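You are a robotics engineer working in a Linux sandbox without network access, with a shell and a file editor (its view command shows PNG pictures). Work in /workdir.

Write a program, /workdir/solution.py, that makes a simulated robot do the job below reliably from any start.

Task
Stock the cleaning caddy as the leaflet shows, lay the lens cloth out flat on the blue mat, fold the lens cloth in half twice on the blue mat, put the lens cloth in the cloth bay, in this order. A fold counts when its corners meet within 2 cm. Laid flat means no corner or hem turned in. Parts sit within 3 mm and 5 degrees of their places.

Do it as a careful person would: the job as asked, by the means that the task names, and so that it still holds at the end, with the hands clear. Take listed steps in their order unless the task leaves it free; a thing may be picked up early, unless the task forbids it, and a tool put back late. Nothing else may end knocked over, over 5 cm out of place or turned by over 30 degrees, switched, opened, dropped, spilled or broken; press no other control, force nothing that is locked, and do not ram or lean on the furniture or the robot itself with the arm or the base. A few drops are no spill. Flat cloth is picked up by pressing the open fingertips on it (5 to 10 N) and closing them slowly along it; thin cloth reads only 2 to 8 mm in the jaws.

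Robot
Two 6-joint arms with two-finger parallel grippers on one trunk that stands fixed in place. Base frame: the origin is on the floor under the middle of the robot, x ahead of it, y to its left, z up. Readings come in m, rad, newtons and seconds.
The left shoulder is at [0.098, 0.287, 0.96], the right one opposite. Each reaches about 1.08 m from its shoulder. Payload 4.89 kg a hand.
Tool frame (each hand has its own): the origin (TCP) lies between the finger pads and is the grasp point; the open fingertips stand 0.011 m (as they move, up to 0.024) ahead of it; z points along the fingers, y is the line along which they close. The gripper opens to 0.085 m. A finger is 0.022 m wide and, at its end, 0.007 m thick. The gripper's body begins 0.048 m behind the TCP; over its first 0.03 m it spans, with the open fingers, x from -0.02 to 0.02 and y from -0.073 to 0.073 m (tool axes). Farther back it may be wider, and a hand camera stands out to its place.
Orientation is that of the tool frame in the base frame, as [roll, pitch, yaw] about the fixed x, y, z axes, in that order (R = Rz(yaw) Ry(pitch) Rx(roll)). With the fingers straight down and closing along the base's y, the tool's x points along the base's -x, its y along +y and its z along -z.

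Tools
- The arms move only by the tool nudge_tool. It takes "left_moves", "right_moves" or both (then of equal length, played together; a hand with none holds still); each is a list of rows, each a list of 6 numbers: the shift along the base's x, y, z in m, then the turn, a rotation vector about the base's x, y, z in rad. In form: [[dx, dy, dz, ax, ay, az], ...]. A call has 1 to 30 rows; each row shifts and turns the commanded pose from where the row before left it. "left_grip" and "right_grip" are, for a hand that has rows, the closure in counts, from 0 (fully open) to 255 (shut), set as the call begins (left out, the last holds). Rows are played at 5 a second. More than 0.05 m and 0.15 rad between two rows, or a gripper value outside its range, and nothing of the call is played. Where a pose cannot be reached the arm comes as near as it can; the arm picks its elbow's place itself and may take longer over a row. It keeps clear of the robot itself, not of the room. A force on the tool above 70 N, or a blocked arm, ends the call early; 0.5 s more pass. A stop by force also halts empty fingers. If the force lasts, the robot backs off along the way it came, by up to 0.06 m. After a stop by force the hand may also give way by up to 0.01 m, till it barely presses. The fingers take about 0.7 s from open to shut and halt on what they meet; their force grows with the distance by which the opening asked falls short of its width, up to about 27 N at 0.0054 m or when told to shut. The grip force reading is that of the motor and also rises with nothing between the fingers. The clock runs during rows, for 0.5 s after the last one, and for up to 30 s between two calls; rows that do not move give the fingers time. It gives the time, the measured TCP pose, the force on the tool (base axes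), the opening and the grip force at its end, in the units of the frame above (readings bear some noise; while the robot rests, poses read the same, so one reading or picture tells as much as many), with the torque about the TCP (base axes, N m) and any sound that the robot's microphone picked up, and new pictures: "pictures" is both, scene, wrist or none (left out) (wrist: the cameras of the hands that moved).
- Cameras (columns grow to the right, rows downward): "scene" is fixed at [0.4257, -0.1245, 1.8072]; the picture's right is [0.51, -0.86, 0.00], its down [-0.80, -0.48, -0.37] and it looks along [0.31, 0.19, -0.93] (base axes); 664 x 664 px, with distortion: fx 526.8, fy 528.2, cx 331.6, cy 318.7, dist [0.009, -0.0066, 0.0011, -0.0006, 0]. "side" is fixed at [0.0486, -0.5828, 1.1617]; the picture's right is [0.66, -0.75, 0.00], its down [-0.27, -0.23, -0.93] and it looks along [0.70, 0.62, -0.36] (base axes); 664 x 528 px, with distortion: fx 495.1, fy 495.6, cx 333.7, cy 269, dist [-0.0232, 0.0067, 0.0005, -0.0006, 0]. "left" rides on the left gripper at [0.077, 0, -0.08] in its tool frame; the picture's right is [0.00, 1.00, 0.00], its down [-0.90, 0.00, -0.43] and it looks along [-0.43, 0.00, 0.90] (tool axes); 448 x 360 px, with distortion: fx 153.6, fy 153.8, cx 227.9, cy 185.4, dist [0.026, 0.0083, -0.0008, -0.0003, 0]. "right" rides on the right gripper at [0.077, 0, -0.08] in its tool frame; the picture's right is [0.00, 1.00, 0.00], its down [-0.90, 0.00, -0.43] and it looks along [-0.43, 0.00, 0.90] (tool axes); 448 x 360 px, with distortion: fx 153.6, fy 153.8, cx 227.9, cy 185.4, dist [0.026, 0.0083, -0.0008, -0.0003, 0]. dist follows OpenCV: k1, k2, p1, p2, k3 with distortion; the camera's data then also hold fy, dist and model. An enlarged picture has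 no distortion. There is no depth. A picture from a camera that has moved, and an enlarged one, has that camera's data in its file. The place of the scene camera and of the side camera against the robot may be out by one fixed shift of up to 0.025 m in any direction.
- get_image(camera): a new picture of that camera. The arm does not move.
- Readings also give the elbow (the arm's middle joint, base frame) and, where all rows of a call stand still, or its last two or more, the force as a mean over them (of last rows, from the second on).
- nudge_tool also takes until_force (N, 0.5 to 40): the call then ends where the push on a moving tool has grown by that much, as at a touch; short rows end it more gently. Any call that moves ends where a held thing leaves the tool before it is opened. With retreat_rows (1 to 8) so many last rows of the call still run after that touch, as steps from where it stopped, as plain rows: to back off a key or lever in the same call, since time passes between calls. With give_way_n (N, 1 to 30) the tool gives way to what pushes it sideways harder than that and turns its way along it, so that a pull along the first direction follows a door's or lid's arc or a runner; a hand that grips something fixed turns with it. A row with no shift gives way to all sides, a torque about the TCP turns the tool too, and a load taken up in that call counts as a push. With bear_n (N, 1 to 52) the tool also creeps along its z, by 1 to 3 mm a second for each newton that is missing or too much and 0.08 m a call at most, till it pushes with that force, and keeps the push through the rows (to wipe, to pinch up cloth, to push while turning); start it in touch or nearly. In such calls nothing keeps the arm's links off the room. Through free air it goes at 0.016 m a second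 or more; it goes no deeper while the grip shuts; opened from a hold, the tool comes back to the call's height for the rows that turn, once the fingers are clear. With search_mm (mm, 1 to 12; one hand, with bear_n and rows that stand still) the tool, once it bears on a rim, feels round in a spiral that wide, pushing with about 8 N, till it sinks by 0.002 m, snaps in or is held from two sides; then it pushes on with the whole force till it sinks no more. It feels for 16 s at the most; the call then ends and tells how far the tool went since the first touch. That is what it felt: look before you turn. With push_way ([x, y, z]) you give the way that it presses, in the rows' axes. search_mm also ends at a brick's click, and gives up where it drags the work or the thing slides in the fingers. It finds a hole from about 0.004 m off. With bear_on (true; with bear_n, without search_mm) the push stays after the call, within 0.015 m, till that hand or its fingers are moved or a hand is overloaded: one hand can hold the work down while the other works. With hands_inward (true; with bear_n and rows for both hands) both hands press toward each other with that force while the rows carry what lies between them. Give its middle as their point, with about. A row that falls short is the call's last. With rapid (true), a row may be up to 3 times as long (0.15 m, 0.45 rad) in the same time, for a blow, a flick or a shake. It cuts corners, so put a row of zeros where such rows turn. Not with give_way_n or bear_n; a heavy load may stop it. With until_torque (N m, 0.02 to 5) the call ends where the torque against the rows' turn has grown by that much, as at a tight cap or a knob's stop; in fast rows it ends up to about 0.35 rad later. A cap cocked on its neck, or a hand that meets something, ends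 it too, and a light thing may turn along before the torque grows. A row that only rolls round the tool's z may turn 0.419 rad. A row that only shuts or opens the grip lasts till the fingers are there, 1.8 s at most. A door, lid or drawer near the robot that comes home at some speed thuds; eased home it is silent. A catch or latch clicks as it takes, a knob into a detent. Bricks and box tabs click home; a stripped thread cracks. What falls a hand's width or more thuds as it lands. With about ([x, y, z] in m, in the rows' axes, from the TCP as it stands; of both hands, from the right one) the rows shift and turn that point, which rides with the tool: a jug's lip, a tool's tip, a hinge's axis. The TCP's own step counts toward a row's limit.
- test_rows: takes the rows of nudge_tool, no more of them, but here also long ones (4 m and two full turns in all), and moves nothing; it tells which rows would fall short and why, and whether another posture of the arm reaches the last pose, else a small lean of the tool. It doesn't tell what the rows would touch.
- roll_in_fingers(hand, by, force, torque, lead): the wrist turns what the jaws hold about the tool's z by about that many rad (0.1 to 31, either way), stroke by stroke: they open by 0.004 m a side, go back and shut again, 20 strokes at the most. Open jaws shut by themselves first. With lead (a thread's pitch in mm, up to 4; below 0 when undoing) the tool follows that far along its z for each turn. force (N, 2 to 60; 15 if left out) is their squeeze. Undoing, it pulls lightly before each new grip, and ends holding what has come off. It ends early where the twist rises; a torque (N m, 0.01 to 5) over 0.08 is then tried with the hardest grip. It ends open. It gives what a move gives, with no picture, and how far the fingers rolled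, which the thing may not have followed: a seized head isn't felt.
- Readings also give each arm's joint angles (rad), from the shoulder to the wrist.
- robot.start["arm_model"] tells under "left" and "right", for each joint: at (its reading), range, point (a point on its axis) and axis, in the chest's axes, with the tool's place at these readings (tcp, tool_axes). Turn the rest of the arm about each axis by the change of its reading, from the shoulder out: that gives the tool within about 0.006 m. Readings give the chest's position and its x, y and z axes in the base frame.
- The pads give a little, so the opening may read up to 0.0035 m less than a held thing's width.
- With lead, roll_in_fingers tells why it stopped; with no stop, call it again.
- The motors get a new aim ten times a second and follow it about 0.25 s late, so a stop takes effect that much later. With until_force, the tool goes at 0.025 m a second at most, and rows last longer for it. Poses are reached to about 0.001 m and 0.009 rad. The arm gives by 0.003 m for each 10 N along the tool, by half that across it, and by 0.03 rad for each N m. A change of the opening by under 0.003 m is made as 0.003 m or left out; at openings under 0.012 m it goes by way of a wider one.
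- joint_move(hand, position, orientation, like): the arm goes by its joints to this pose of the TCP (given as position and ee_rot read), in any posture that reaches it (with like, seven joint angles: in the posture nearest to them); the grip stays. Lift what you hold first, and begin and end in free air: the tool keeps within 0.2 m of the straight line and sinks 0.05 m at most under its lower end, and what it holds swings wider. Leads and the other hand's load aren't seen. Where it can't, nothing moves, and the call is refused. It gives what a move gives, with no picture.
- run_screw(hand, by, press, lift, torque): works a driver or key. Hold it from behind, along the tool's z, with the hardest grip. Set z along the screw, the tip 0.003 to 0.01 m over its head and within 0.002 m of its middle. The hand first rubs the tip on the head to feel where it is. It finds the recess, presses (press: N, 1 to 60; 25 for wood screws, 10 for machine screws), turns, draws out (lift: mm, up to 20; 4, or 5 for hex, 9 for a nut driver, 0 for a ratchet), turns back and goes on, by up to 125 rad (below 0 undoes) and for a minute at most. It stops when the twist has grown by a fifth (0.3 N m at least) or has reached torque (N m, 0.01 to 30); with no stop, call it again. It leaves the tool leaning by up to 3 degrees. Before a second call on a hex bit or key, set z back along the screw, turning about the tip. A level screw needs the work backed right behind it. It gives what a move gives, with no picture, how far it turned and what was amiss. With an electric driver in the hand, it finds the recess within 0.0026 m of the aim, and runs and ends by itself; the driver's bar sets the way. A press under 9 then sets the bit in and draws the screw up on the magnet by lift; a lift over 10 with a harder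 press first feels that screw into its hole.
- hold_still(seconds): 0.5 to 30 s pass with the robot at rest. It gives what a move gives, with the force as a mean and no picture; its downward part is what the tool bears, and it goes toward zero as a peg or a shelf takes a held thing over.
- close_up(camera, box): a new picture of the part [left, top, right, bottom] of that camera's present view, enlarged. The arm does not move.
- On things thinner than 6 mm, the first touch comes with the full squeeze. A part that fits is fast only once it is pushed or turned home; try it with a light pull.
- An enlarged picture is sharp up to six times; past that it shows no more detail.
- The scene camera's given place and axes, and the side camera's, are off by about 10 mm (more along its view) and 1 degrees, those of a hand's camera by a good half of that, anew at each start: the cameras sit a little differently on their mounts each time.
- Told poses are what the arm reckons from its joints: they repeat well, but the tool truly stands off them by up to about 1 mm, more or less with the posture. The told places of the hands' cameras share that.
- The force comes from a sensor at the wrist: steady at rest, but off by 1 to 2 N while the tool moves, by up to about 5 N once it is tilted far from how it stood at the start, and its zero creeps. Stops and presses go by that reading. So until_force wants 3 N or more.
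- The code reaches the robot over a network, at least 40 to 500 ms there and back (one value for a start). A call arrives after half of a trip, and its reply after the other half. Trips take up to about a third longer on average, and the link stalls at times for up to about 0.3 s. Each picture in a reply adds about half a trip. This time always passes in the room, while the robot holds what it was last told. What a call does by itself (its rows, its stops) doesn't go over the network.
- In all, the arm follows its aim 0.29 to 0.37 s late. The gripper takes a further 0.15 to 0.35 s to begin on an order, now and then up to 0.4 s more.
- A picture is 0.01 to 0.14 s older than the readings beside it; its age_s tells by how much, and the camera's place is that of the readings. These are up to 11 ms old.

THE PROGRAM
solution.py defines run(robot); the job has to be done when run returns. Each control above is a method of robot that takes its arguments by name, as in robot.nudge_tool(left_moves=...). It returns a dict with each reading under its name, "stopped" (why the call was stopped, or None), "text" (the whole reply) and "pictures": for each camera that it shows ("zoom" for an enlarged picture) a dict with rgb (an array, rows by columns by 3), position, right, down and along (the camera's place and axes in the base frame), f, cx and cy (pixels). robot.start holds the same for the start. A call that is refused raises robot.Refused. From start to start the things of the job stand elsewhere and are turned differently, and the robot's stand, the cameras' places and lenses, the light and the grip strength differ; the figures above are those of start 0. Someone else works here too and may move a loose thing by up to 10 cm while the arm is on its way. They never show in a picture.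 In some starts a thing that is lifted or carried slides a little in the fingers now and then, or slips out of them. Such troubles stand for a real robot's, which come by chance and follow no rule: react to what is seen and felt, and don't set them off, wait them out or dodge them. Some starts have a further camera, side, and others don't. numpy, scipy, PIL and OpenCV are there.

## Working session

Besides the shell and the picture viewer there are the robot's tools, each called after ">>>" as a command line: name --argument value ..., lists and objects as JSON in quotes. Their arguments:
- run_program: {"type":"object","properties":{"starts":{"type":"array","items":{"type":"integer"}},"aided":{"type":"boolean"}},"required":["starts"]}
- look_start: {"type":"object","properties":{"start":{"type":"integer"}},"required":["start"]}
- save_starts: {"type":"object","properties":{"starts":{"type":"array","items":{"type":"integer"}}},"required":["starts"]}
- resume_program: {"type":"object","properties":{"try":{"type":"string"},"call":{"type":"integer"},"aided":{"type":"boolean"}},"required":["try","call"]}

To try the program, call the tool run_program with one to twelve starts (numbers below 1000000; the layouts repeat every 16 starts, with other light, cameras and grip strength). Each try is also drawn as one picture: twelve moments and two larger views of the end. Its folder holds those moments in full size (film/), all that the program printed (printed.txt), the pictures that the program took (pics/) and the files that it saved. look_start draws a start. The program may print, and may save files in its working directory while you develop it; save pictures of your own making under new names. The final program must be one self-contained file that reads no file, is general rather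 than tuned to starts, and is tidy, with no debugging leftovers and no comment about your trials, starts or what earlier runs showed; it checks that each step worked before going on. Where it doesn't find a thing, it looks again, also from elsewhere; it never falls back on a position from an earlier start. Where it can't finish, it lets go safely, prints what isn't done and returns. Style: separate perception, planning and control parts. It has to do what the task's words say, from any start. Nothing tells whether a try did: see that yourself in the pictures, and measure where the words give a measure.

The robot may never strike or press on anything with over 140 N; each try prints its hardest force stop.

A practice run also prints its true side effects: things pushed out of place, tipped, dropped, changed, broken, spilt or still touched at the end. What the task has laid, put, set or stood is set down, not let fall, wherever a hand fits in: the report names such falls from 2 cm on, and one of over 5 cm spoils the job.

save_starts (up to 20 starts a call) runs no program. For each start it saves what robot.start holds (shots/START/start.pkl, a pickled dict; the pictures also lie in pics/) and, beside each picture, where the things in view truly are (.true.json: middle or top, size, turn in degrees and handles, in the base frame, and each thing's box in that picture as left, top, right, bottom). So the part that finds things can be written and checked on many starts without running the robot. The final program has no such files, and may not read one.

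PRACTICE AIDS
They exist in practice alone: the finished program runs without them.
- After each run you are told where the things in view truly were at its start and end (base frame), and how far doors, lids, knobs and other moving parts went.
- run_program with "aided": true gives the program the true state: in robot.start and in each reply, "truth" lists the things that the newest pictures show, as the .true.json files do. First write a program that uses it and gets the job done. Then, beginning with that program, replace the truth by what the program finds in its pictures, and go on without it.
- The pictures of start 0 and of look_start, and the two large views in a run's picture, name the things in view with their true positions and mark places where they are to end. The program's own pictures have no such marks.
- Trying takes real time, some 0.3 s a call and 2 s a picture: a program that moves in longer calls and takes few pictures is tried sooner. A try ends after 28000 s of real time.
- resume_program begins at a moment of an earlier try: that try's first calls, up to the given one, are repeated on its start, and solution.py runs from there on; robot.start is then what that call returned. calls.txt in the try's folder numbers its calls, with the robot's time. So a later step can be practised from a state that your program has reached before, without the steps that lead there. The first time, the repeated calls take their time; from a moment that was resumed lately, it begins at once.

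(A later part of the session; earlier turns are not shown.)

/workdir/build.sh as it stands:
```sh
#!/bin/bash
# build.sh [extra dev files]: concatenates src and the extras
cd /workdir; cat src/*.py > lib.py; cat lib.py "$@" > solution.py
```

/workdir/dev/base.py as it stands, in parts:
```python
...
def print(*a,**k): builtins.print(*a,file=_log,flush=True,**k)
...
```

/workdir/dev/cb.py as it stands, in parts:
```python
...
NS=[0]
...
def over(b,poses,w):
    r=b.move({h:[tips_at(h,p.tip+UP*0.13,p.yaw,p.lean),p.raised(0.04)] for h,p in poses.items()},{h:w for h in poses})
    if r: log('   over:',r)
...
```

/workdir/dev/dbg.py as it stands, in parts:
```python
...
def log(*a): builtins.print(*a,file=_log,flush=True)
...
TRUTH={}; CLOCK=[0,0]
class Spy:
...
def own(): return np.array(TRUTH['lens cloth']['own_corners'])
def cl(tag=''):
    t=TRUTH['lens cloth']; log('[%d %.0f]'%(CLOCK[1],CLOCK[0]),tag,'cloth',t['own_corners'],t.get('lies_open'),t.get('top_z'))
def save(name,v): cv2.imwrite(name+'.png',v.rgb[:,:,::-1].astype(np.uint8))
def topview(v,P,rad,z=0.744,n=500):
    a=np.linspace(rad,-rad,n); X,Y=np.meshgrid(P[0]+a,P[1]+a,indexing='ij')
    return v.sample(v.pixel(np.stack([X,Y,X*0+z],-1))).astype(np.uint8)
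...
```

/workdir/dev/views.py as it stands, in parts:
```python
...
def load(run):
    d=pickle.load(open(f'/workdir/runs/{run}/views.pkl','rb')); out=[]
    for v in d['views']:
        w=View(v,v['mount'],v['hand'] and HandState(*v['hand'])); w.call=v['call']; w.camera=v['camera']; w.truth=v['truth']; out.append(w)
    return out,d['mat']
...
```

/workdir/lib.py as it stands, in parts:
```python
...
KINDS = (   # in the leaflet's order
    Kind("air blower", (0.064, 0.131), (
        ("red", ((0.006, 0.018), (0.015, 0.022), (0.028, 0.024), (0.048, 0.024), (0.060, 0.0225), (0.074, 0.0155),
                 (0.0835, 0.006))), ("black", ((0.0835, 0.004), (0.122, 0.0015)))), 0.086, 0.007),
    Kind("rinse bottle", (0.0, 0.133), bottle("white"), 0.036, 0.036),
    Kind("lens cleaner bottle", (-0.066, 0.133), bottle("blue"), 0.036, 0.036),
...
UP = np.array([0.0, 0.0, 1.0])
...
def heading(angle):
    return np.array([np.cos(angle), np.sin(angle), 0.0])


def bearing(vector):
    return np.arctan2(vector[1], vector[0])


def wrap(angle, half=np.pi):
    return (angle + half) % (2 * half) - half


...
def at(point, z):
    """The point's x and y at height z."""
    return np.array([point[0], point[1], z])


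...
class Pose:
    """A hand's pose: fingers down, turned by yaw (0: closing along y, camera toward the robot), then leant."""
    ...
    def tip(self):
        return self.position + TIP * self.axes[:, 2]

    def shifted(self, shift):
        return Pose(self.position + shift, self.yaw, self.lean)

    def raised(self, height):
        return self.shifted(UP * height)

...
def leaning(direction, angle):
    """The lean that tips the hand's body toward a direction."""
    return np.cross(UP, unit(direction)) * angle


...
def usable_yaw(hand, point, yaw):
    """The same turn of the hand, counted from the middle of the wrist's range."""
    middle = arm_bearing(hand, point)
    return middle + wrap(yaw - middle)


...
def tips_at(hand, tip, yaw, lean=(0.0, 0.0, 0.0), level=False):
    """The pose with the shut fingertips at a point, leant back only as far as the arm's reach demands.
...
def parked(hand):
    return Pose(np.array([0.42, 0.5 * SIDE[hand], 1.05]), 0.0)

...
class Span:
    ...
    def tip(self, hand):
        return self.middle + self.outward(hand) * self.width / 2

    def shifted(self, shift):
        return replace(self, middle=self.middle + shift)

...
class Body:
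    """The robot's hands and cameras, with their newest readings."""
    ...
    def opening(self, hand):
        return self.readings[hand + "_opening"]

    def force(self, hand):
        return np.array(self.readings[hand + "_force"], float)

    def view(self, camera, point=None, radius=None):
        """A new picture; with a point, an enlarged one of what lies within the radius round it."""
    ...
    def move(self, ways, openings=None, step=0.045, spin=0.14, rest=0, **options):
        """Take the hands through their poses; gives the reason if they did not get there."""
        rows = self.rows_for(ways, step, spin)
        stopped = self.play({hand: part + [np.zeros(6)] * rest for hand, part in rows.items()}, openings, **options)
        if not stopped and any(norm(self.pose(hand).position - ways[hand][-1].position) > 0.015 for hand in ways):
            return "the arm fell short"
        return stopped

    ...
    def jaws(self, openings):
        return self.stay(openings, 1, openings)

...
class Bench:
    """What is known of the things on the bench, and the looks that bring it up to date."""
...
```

View /workdir/runs/025_start30/film.png

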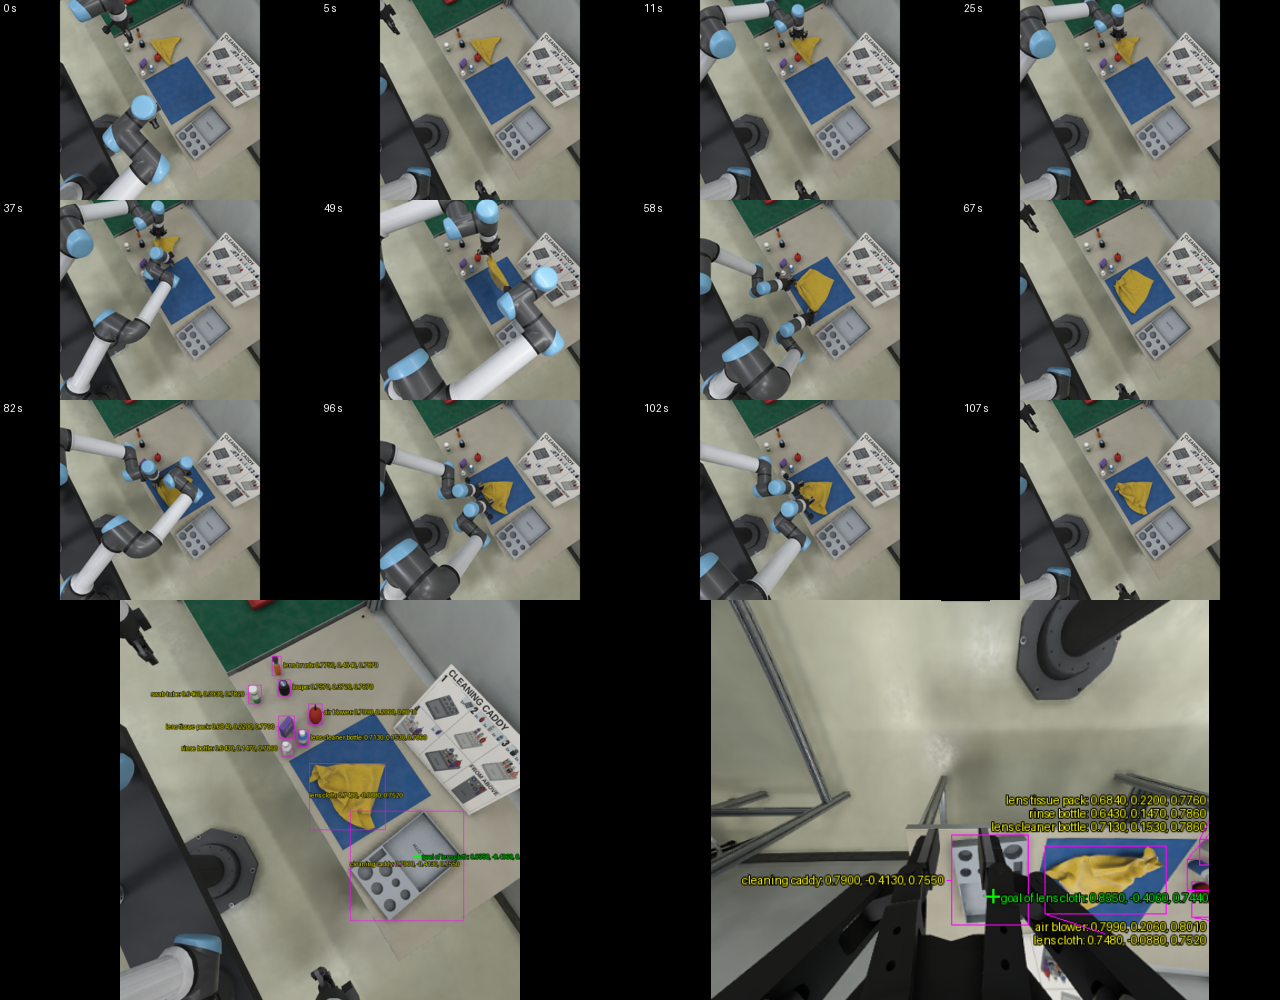

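View /workdir/v/a.png

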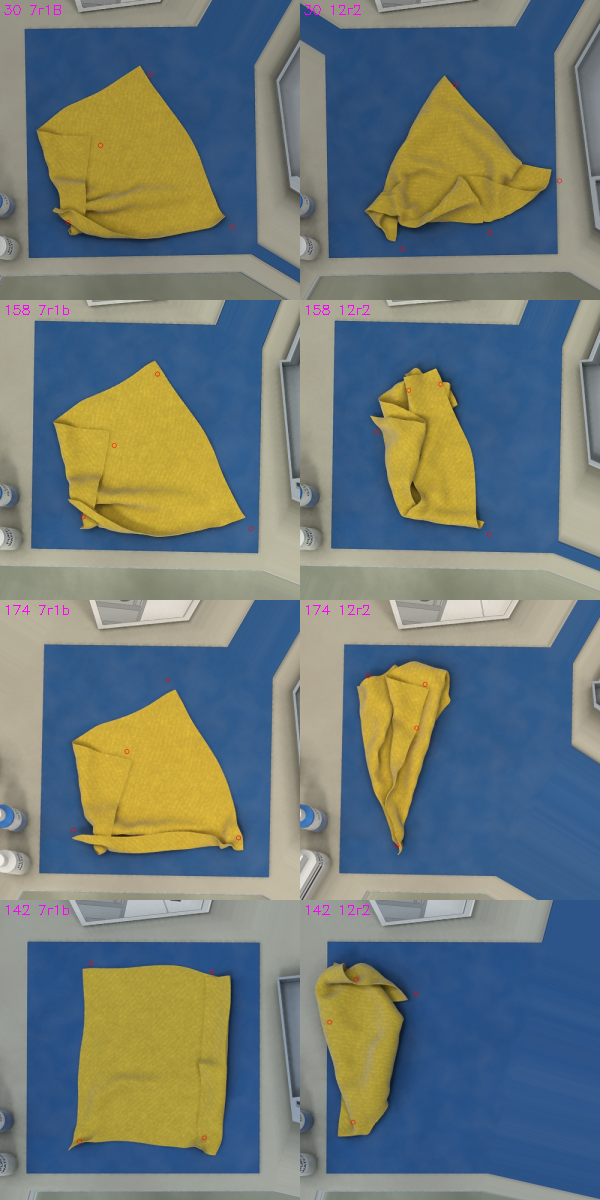

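```bash
cd /workdir && for s in 14 30 46 62 142 158 174 190 78 94 110 126; do echo $s $(grep -E "squeezed|taut" runs/025_start$s/log.txt | head -3 | cut -c1-44 | tr '\n' ' ') $(grep -E "r1" runs/025_start$s/log.txt | sed 's/.*\]\] //'); done; for s in runs/024_start*; do echo $s $(grep -E "^A |taut" $s/log.txt | head -3 | cut -c1-64 | tr '\n' ' ') $(grep -E " r1 " $s/log.txt | sed 's/.*\]\] //'); done
python3 - <<'E'
import cv2,numpy as np,glob
rows=[]
for ss in ((30,158,174,14),(62,142,46,190)):
  for tag in ('up',):
    row=[]
    for s in ss:
        fs=sorted([f for f in glob.glob(f'runs/025_start{s}/w*{tag}.png') if 'edge' not in f],key=lambda f:int(f.split('/w')[-1].rstrip('abcdefghijklmnopqrstuvwxyz.')))
        i=cv2.imread(fs[0]); cv2.putText(i,str(s),(5,20),0,0.7,(255,0,255),2); row.append(i)
    rows.append(np.hstack(row))
cv2.imwrite('v/a.png',np.vstack(rows))
E
```

```text
14 squeezed left 0.0032 yaw -2.164450751493518 squeezed right 0.0006 yaw -0.000242479020548 taut 0.289 [0.0029, 0.0] 0.35 0.776
30 squeezed left 0.0045 yaw -2.164450751493518 squeezed right 0.0015 yaw -0.000242479020548 taut 0.280 [0.0027, 0.0013] 0.69 0.787
46 squeezed left 0.0043 yaw -1.8250407966794515 squeezed right 0.0 yaw 0.3391674757935162 le taut 0.290 [0.0043, 0.0] 0.31 0.789
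62 squeezed left 0.0024 yaw -2.0675799545391023 squeezed right 0.0015 yaw 0.096628317933868 taut 0.283 [0.002, 0.0015] 1.0 0.761
142 squeezed left 0.0026 yaw -2.164450751493518 squeezed right 0.0023 yaw 0.5997575209794506 taut 0.219 [0.0026, 0.0023] 0.81 0.765
158 squeezed left 0.0024 yaw -2.164450751493518 squeezed right 0.0017 yaw 0.5997575209794506 taut 0.234 [0.0024, 0.0017] 0.7 0.787
174 squeezed left 0.0027 yaw -2.164450751493518 squeezed right 0.0023 yaw 0.5997575209794506 taut 0.228 [0.0027, 0.0023] 0.64 0.778
190 squeezed left 0.004 yaw -2.3164792926090083 squeezed right 0.0 yaw 0.4477289798639597 le taut 0.291 [0.004, 0.0] 0.38 0.786
78 squeezed right 0.0 yaw 1.5974139088282515 le squeezed left 0.0029 yaw -1.8234314250806345 taut 0.290 [0.0025, 0.0] 0.23 0.795
94 squeezed right 0.0016 yaw 0.8046294586316686 squeezed left 0.0 yaw -2.6162158752772173 le taut 0.290 [0.0, 0.0016] 0.27 0.791
110 squeezed right 0.0025 yaw 1.476721901561724 squeezed left 0.0086 yaw -1.9441234323471615 taut 0.290 [0.0, 0.0025] 0.25 0.789
126 squeezed right 0.0007 yaw 1.6066221257764433 squeezed left 0.005 yaw -1.8142232081324425 taut 0.234 [0.005, 0.0] 0.38 0.783
runs/024_start1 A [-0.0099 -0.0076 -0.0063] 0.9811996215944512 B [-0.0202 0.003 A 0.0023 taut 0.210 [0.0023, 0.0034] 0.6 0.782
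runs/024_start14 A [-0.0103 -0.0082 -0.0074] 0.9737745882342885 B [-0.0212 0.001 A 0.0035 taut 0.216 [0.0035, 0.0029] 0.73 0.789
runs/024_start17 A [-0.0096 -0.0077 -0.0065] 0.9813869219372644 B [-0.0196 0.002 A 0.0024 taut 0.208 [0.0024, 0.0027] 0.67 0.773
runs/024_start18 A [-0.01 -0.0097 -0.0071] 0.9919499221688061 B [-0.0206 0.001 A 0.0023 taut 0.212 [0.0023, 0.0032] 0.64 0.773
runs/024_start2 A [-0.0097 -0.0067 -0.0069] 0.9905262162979428 B [-0.0205 0.003 A 0.0023 taut 0.210 [0.0023, 0.0028] 0.68 0.778
runs/024_start30 A [-0.0081 -0.0094 -0.0073] 0.9800589953351992 B [-0.0191 0.001 A 0.0055 taut 0.209 [0.0027, 0.0032] 0.38 0.784
runs/024_start33 A [-0.0104 -0.0078 -0.0075] 0.9738618247644413 B [-0.0212 0.002 A 0.0024 taut 0.206 [0.0024, 0.0032] 0.67 0.775
runs/024_start34 A [-0.0093 -0.0074 -0.0079] 0.9844305551973289 B [-0.0208 0.003 A 0.0064 taut 0.216 [0.0028, 0.0103] 0.59 0.778
runs/024_start46 A [-0.0105 -0.0084 -0.0081] 0.9960338442820847 B [-0.0213 0.002 A 0.0014 taut 0.215 [0.0014, 0.0032] 0.71 0.767
runs/024_start62 A [-0.006 -0.0087 -0.007 ] 0.9748243941204872 B [-0.0181 0.003 A 0.0024 taut 0.209 [0.0024, 0.0024] 0.75 0.764
runs/024_start78 A [-0.0083 -0.0075 -0.0073] 0.9825313383970862 B [-0.0203 0.003 A 0.0065 taut 0.208 [0.0032, 0.0025] 0.64 0.783
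runs/024_start94 A [-0.01 -0.0086 -0.0073] 0.9808663834520598 B [-0.0199 0.001 A 0.0059 taut 0.211 [0.0027, 0.0027] 0.55 0.778
```

View /workdir/v/a.png

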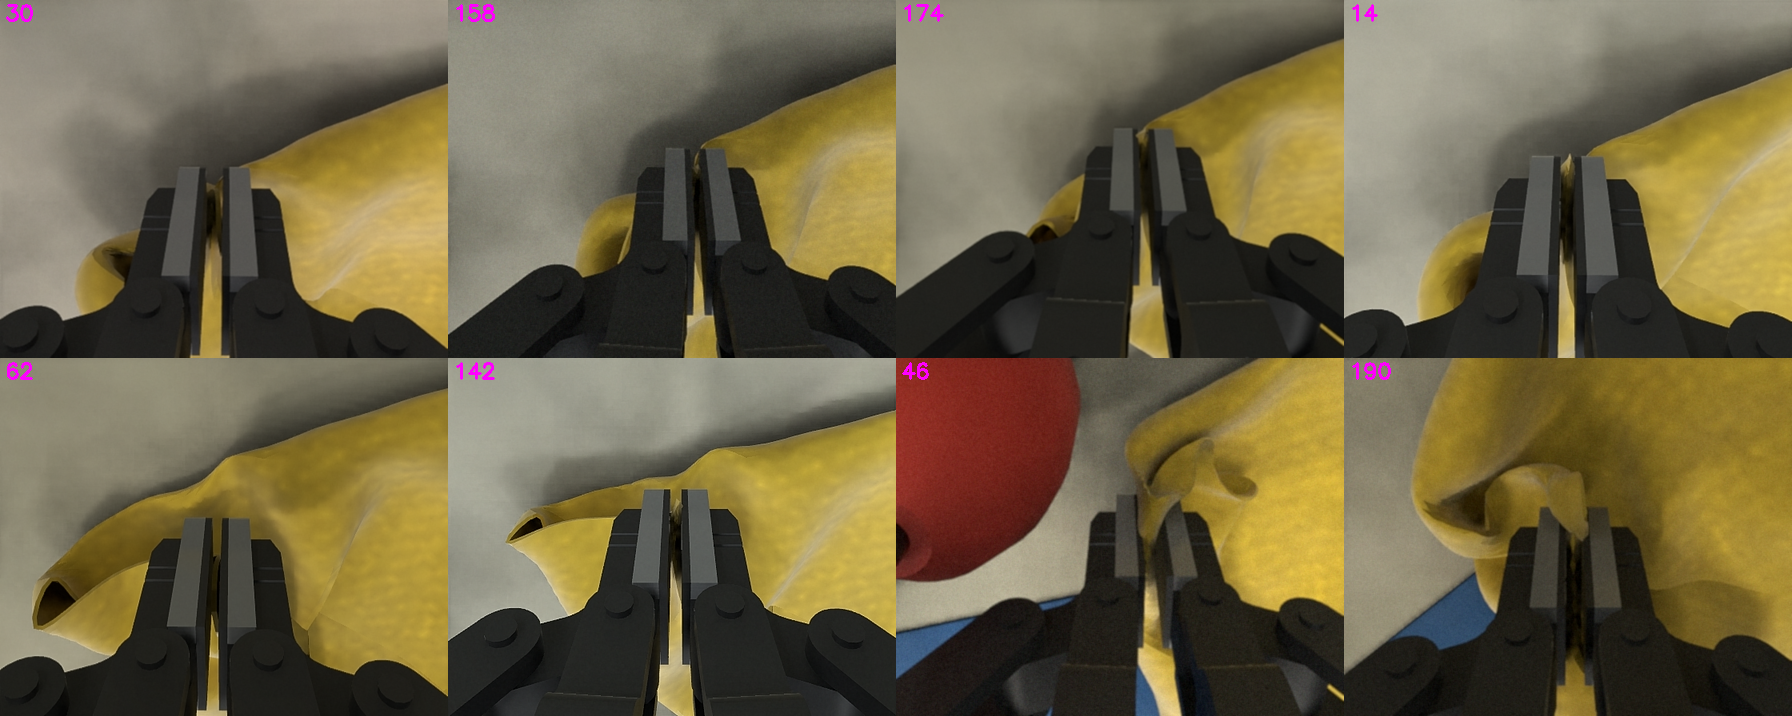

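```bash
cd /workdir && python3 - <<'E'
import json,numpy as np
for s in range(16):
    T={}
    for c in ('scene','left','right','side'):
        try: d=json.load(open(f'shots/{s}/pics/000_{c}.true.json'))
        except: continue
        for t in (d if isinstance(d,list) else d.get('things',d)): T[t['name']]=t
    M=T['blue mat']['top']; C=np.array(T['lens cloth']['own_corners']); c=T['cleaning caddy']
    parts=[np.round(t['centre'][:2],2).tolist() for n,t in T.items() if n in ("air blower","rinse bottle","lens cleaner bottle","loupe","lens brush","swab tube","lens tissue pack") and t['centre'][1]<C[0][1]+0.04]
    print(s,M[:2],'A',C[0],'B',C[1],'reach %.3f'%np.hypot(C[1][0]-.06,C[1][1]+.42),'caddy',np.round(np.array(c['centre'][:2])-M[:2],2),c['yaw'],len(parts))
E
sed -n 1,140p src/t_stock.py
```

```text
0 [0.818, -0.025] A [0.877 0.367 0.756] B [0.86  0.147 0.743] reach 0.981 caddy [ 0.02 -0.28] -15.0 4
1 [0.818, -0.125] A [0.894 0.301 0.756] B [0.889 0.083 0.741] reach 0.970 caddy [-0.07 -0.38] 2.0 5
2 [0.868, -0.075] A [0.944 0.351 0.756] B [0.939 0.133 0.741] reach 1.038 caddy [-0.04 -0.39] 7.0 4
3 [0.868, -0.125] A [0.96  0.342 0.756] B [0.947 0.125 0.742] reach 1.041 caddy [ 0.07 -0.19] 166.0 6
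4 [0.818, -0.075] A [0.894 0.351 0.756] B [0.889 0.133 0.741] reach 0.997 caddy [ 0.02 -0.3 ] -70.0 4
5 [0.818, -0.075] A [0.894 0.351 0.756] B [0.889 0.133 0.741] reach 0.997 caddy [-0.03 -0.16] 150.0 6
6 [0.818, 0.025] A [0.894 0.451 0.756] B [0.889 0.233 0.741] reach 1.055 caddy [ 0.03 -0.3 ] -172.0 6
7 [0.868, -0.125] A [0.944 0.301 0.756] B [0.939 0.083 0.741] reach 1.013 caddy [ 0.05 -0.23] 169.0 5
8 [0.818, -0.075] A [0.894 0.351 0.756] B [0.889 0.133 0.741] reach 0.997 caddy [ 0.01 -0.24] 54.0 4
9 [0.818, -0.075] A [0.923 0.397 0.756] B [0.971 0.184 0.743] reach 1.093 caddy [ 0.01 -0.26] 79.0 7
10 [0.818, -0.025] A [0.872 0.374 0.756] B [0.872 0.156 0.747] reach 0.996 caddy [ 0.01 -0.3 ] -132.0 5
11 [0.868, -0.075] A [0.944 0.351 0.756] B [0.939 0.133 0.741] reach 1.038 caddy [-0.05 -0.34] -20.0 5
12 [0.818, 0.025] A [0.894 0.451 0.756] B [0.889 0.233 0.741] reach 1.055 caddy [ 0.01 -0.36] 19.0 6
13 [0.818, -0.075] A [0.874 0.336 0.756] B [0.871 0.108 0.743] reach 0.968 caddy [ 0.03 -0.21] -151.0 5
14 [0.818, -0.075] A [0.894 0.351 0.756] B [0.889 0.133 0.741] reach 0.997 caddy [-0.03 -0.34] 96.0 5
15 [0.868, -0.125] A [0.944 0.301 0.756] B [0.939 0.083 0.741] reach 1.013 caddy [-0.07 -0.19] 174.0 5

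# ---------------------------------------------------------------- the job: getting to know the bench

DOWN = [0.0, 0.0, -1.0]


class Bench:
    """What is known of the things on the bench, and the looks that bring it up to date."""

    def __init__(self, body):
        self.body = body
        self.mat = None
        self.caddy = None
        self.loose = {}
        self.stocked = []
        self.fallen = set()
        self.heap = np.zeros((0, 3))

    @property
    def height(self):
        return self.mat[3] - MAT_THICKNESS

    def point(self, x, y, z=0.0):
        """A point given from the middle of the mat."""
        return placed([x, y, z], self.mat, self.mat[3])

    def on_bench(self, point):
        x, y, _ = local(point, self.mat)
        return -0.25 < x < 0.3 and abs(y) < 0.8

    def obstacles(self, without=None):
        parts = [*self.loose.values(), *map(self.caddy.seated, self.stocked)]
        return [part for part in parts if part.kind is not without]

    def floor(self, point):
        """The height of the bench or the mat at a point."""
        return self.mat[3] if abs(local(point, self.mat)[:2]).max() < MAT / 2 else self.height

    def relief(self, without=None):
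        shapes = [points for part in self.obstacles(without) for _, points in part.pieces()]
        shapes += [placed(rectangle(0, 0, (MAT, MAT), 0), self.mat, self.mat[3]), placed(LEAFLET, self.mat, self.height),
                   placed(rectangle(0, 0, CADDY, 0), self.caddy.pose, self.caddy.top), self.heap]
        return Relief(self.mat, filter(len, shapes))

    def free_spots(self, near, relief):
        """Level places with room round them, the nearest to a point first."""
        spots = [self.point(x, y) for x in np.arange(-0.1, 0.11, 0.025) for y in np.arange(-0.1, 0.56, 0.025)
                 if abs(y - MAT / 2) > 0.03]
        spots = [at(spot, self.floor(spot)) for spot in spots
                 if relief.lack(np.vstack([circle(*spot[:2], radius, spot[2] + 0.003, 24) for radius in (0.02, 0.045, 0.07)])) < 0]
        return sorted(spots, key=lambda spot: norm(spot - near))

    def measure(self):
        """Find the mat, and from it and the fingers how the cameras truly sit."""
        body = self.body
        for _ in range(3):
            body.park()
            self.mat = find_mat(body.view("scene"))
            if self.mat is None:
                continue
            views = [body.view("scene", self.point(0, 0), 0.3)]
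            for x, y, z, yaw in ((-0.12, 0.22, 0.26, -1.4), (-0.1, 0.17, 0.22, 0.0), (-0.1, 0.14, 0.22, 1.4)):
                body.move({hand: [Pose(self.point(x, SIDE[hand] * y, z), SIDE[hand] * yaw)] for hand in HANDS},
                          {hand: STROKE for hand in HANDS}, rest=1)
                views += [body.view(hand) for hand in HANDS]
            if calibrate(views, self.mat, body.mounts) > 0.12:
                return
        raise Trouble("the blue mat was not found")

    def look_for_caddy(self):
        body = self.body
        body.park()
        for attempt in range(3):
            rough = search_caddy(body.view("scene"), self.point(0, -0.25), (0.22, 0.45), self.mat[3] + CADDY_HEIGHT - 0.001, self.stocked)
            caddy = fit_caddy(rough, body.view("scene", rough.point(0, 0), 0.22), 0.004, self.stocked)
            if caddy.score > 0.7:
                self.caddy = caddy
                return
            view = self.look_down("right", self.point(-0.1, -0.2 * attempt))
            caddy = search_caddy(view, self.point(0, -0.25), (0.22, 0.45), rough.top, self.stocked)
            body.park()
            if caddy.score > 0.6:
                self.caddy = caddy
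                return
        raise Trouble("the caddy was not found")

    def look_down(self, hand, point, yaw=np.pi * 0.9):
        """A hand's picture of the bench round a point, from high above it."""
        self.body.move({hand: [tips_at(hand, at(point, self.height + 0.25), SIDE[hand] * -yaw)]}, {hand: STROKE}, rest=1)
        return self.body.view(hand)

    def check_caddy(self, view):
        """Bring the caddy's pose up to date from a hand's view; tells whether it was seen."""
        caddy = fit_caddy(self.caddy, view, 0.008, self.stocked)
        if caddy.score < 0.45:
            caddy = search_caddy(view, self.caddy.pose, (0.13, 0.13), self.caddy.top, self.stocked)
        if caddy.score >= 0.45:
            self.caddy = caddy
        return caddy.score >= 0.45

    def look_for_parts(self):
        """Find all parts that are not in their wells: by the scene camera, then from the hand."""
        body = self.body
        body.park()
        self.loose = {}
        for look in (lambda: body.view("scene", self.point(-0.02, 0.4), 0.3),
                     lambda: body.view("scene", self.point(0, 0), 0.3),
                     lambda: self.look_down("left", self.point(-0.1, 0.15)),
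                     lambda: self.look_down("left", self.point(-0.1, 0.45)),
                     lambda: self.look_down("left", self.point(0.0, 0.3), 0.0)):
            view = look()
            self.find_parts([kind for kind in KINDS if kind not in self.stocked and kind not in self.loose], view)
            if len(self.loose) + len(self.stocked) == len(KINDS):
                return

    def find_parts(self, kinds, view):
        """Search a view for parts, the plainest first, each keeping the others off its place."""
        for kind in sorted(kinds, key=lambda kind: (kind in self.fallen, sum(colour == "white" for colour, _ in kind.pieces))):
            others = self.obstacles(kind)

            def free(spot, in_caddy):
                return (self.on_bench(spot) and (caddy_gap(self.caddy.pose, spot[None]) < 0) == in_caddy
                        and all(part.distance(at(spot, part.middle[2])) > 0.008 for part in others))

            ways = [(self.height, False, False)]
            if kind in self.fallen:
                ways += [(self.height, False, True), *product((self.caddy.top, self.caddy.top - WELL_DEPTH), [True], (False, True))]
            parts = [search(kind, view, floor, partial(free, in_caddy=in_caddy), lying) for floor, in_caddy, lying in ways]
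            part = min(filter(None, parts), key=worst_last, default=None)
            if part and part.score > SURE:
                beside = caddy_gap(self.caddy.pose, part.middle[None]) > 0
                self.loose[kind] = replace(part, foot=part.foot + UP * beside * (self.floor(part.middle) - self.height))
                err(self.loose[kind],'found')

    def look_for_heap(self):
        view = self.body.view("scene")
        outlines = blobs(view.likeness("yellow") > 0.6, 300)
        if outlines:
            self.heap = view.on_plane(outlines[0], self.height + 0.008) + UP * 0.008
```

```bash
cd /workdir && cat >> dev/cb.py <<'E'
def wpic(b,h,tag,r=0.05):
    NS[0]+=1; save('w%d%s'%(NS[0],tag),b.view(h,b.tip(h),r))
def peek(b,tag,P,rad=0.25,z=0.745):
    v=b.view('scene',at(P,z),rad*1.1); cl(tag); im=topview(v,P,rad,z).copy()
    for j,k in enumerate(own()): cv2.putText(im,'ABCD'[j],(int((P[1]+rad-k[1])*250/rad)-4,int((P[0]+rad-k[0])*250/rad)+4),0,0.4,(255,0,0),1)
    NS[0]+=1; cv2.imwrite('t%d%s.png'%(NS[0],tag),im[:,:,::-1]); return v
def setup(robot,clear=True,caddy=False):
    robot=Spy(robot); b=Body(robot); bench=Bench(b); M=TRUTH['blue mat']['top']; bench.mat=np.array([M[0],M[1],0,M[2]])
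    b.move({'right':[parked('right')],'left':[Pose(np.array([0.55,0.45,1.0]),0.0)]},step=0.14,rapid=True); b.view('scene')
    if clear:
        ps=[TRUTH[k.name] for k in KINDS if k.name in TRUTH and TRUTH[k.name]['centre'][1]<own()[0][1]+0.07]
        for t in sorted(ps,key=lambda t:t['centre'][0]):
            P=np.array(t['centre']); y=wrap(np.radians(t['yaw'])+np.pi/2,np.pi/2) if 'tissue' in t['name'] else 0.0
            p=tips_at('left',at(P,P[2]+0.003),y); b.move({'left':[p.raised(0.12),p.raised(0.1),p]},{'left':0.065},step=0.12,spin=0.4,rapid=True); b.jaws({'left':0})
            b.move({'left':[p.raised(0.13),Pose(np.array([0.48,P[1]+0.05,0.93]),y)]},step=0.14,rapid=True); b.jaws({'left':0.065})
    return b,bench,int(os.getcwd().split('start')[-1])
E
cat > dev/e21.py <<'E'
def face(b,A,n,th,depth,dz,w=0.024):
    e=heading(n+np.pi/4); M=A+heading(n-np.pi/4)*0.010+e*depth+UP*dz
    p=tips_at('left',M,usable_yaw('left',M,bearing(e)+np.pi/2),leaning(-e,th),level=False); back=p.shifted(-e*0.025)
    b.move({'left':[back.raised(0.12),back.raised(0.02)]},{'left':w}); b.move({'left':[back,p]},step=0.012,rest=1); wpic(b,'left','open'); log('force',b.force('left'),'tip',b.tip('left')-A,p.lean,p.yaw)
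    b.jaws({'left':0}); return p
def sq(b,A,n,th,depth,dz,w):
    P=A+heading(n)*(depth-0.011)+UP*dz; p=tips_at('left',P,usable_yaw('left',P,n),leaning(heading(n-np.pi/2),th),level=True)
    over(b,{'left':p},w); b.move({'left':[p]},step=0.02); wpic(b,'left','open')
    for u in (w-0.02,w-0.04,0):
        if u==0 or u>0.012: b.jaws({'left':u})
    return p
def run(robot):
    b,bench,n=setup(robot); kind,th,depth,dz,w=VAR[n]; log(VAR[n]); b.view('scene'); cl('heap'); C=own(); A=C[0]
    rot=bearing(C[3]-C[0])-np.radians(-81.5); nn=np.radians(-124)+rot; P0=at(A+[-0.08,-0.12,0],0.745)
    p=(face if kind=='f' else sq)(b,A,nn,th,depth,dz,w); log('opening',b.opening('left'))
    b.move({'left':[p.raised(0.03)]},step=0.02); wpic(b,'left','up'); cl('up'); log('opening',b.opening('left'))
    def at_(d,k):
        T=p.tip+d
        if kind=='f': return tips_at('left',T,max(p.yaw-k*np.pi,-2.9),leaning([0,1,0],th))
        return tips_at('left',T,p.yaw,leaning([-1,0,0],k*0.9))
    log(b.move({'left':[at_([-0.05,0,0.06],0.4),at_([-0.10,0,0.04],0.8),at_([-0.14,0,0.01],1)]},step=0.02)); peek(b,'back',P0)
    log(b.move({'left':[at_([-0.20,-0.03,0.01],1),at_([-0.22,-0.12,0.01],1)]},step=0.02)); peek(b,'drag',P0); log('opening',b.opening('left'))
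VAR={14:('f',.8,.012,0,.024),30:('f',.8,.008,0,.024),46:('f',.8,.016,0,.024),62:('f',.8,.020,.002,.024),78:('f',.5,.012,0,.03),94:('f',.5,.016,.002,.03),
     0:('f',.8,.013,0,.024),9:('f',.8,.013,0,.024),110:('s',0,.022,-.003,.055),126:('s',0,.016,-.005,.04),142:('s',0,.016,-.003,.04),158:('s',.4,.018,-.003,.04)}
E
./build.sh dev/dbg.py dev/cb.py dev/e21.py; python3 -c "import solution"; rm -f log.txt
```

```text
(no output)
```

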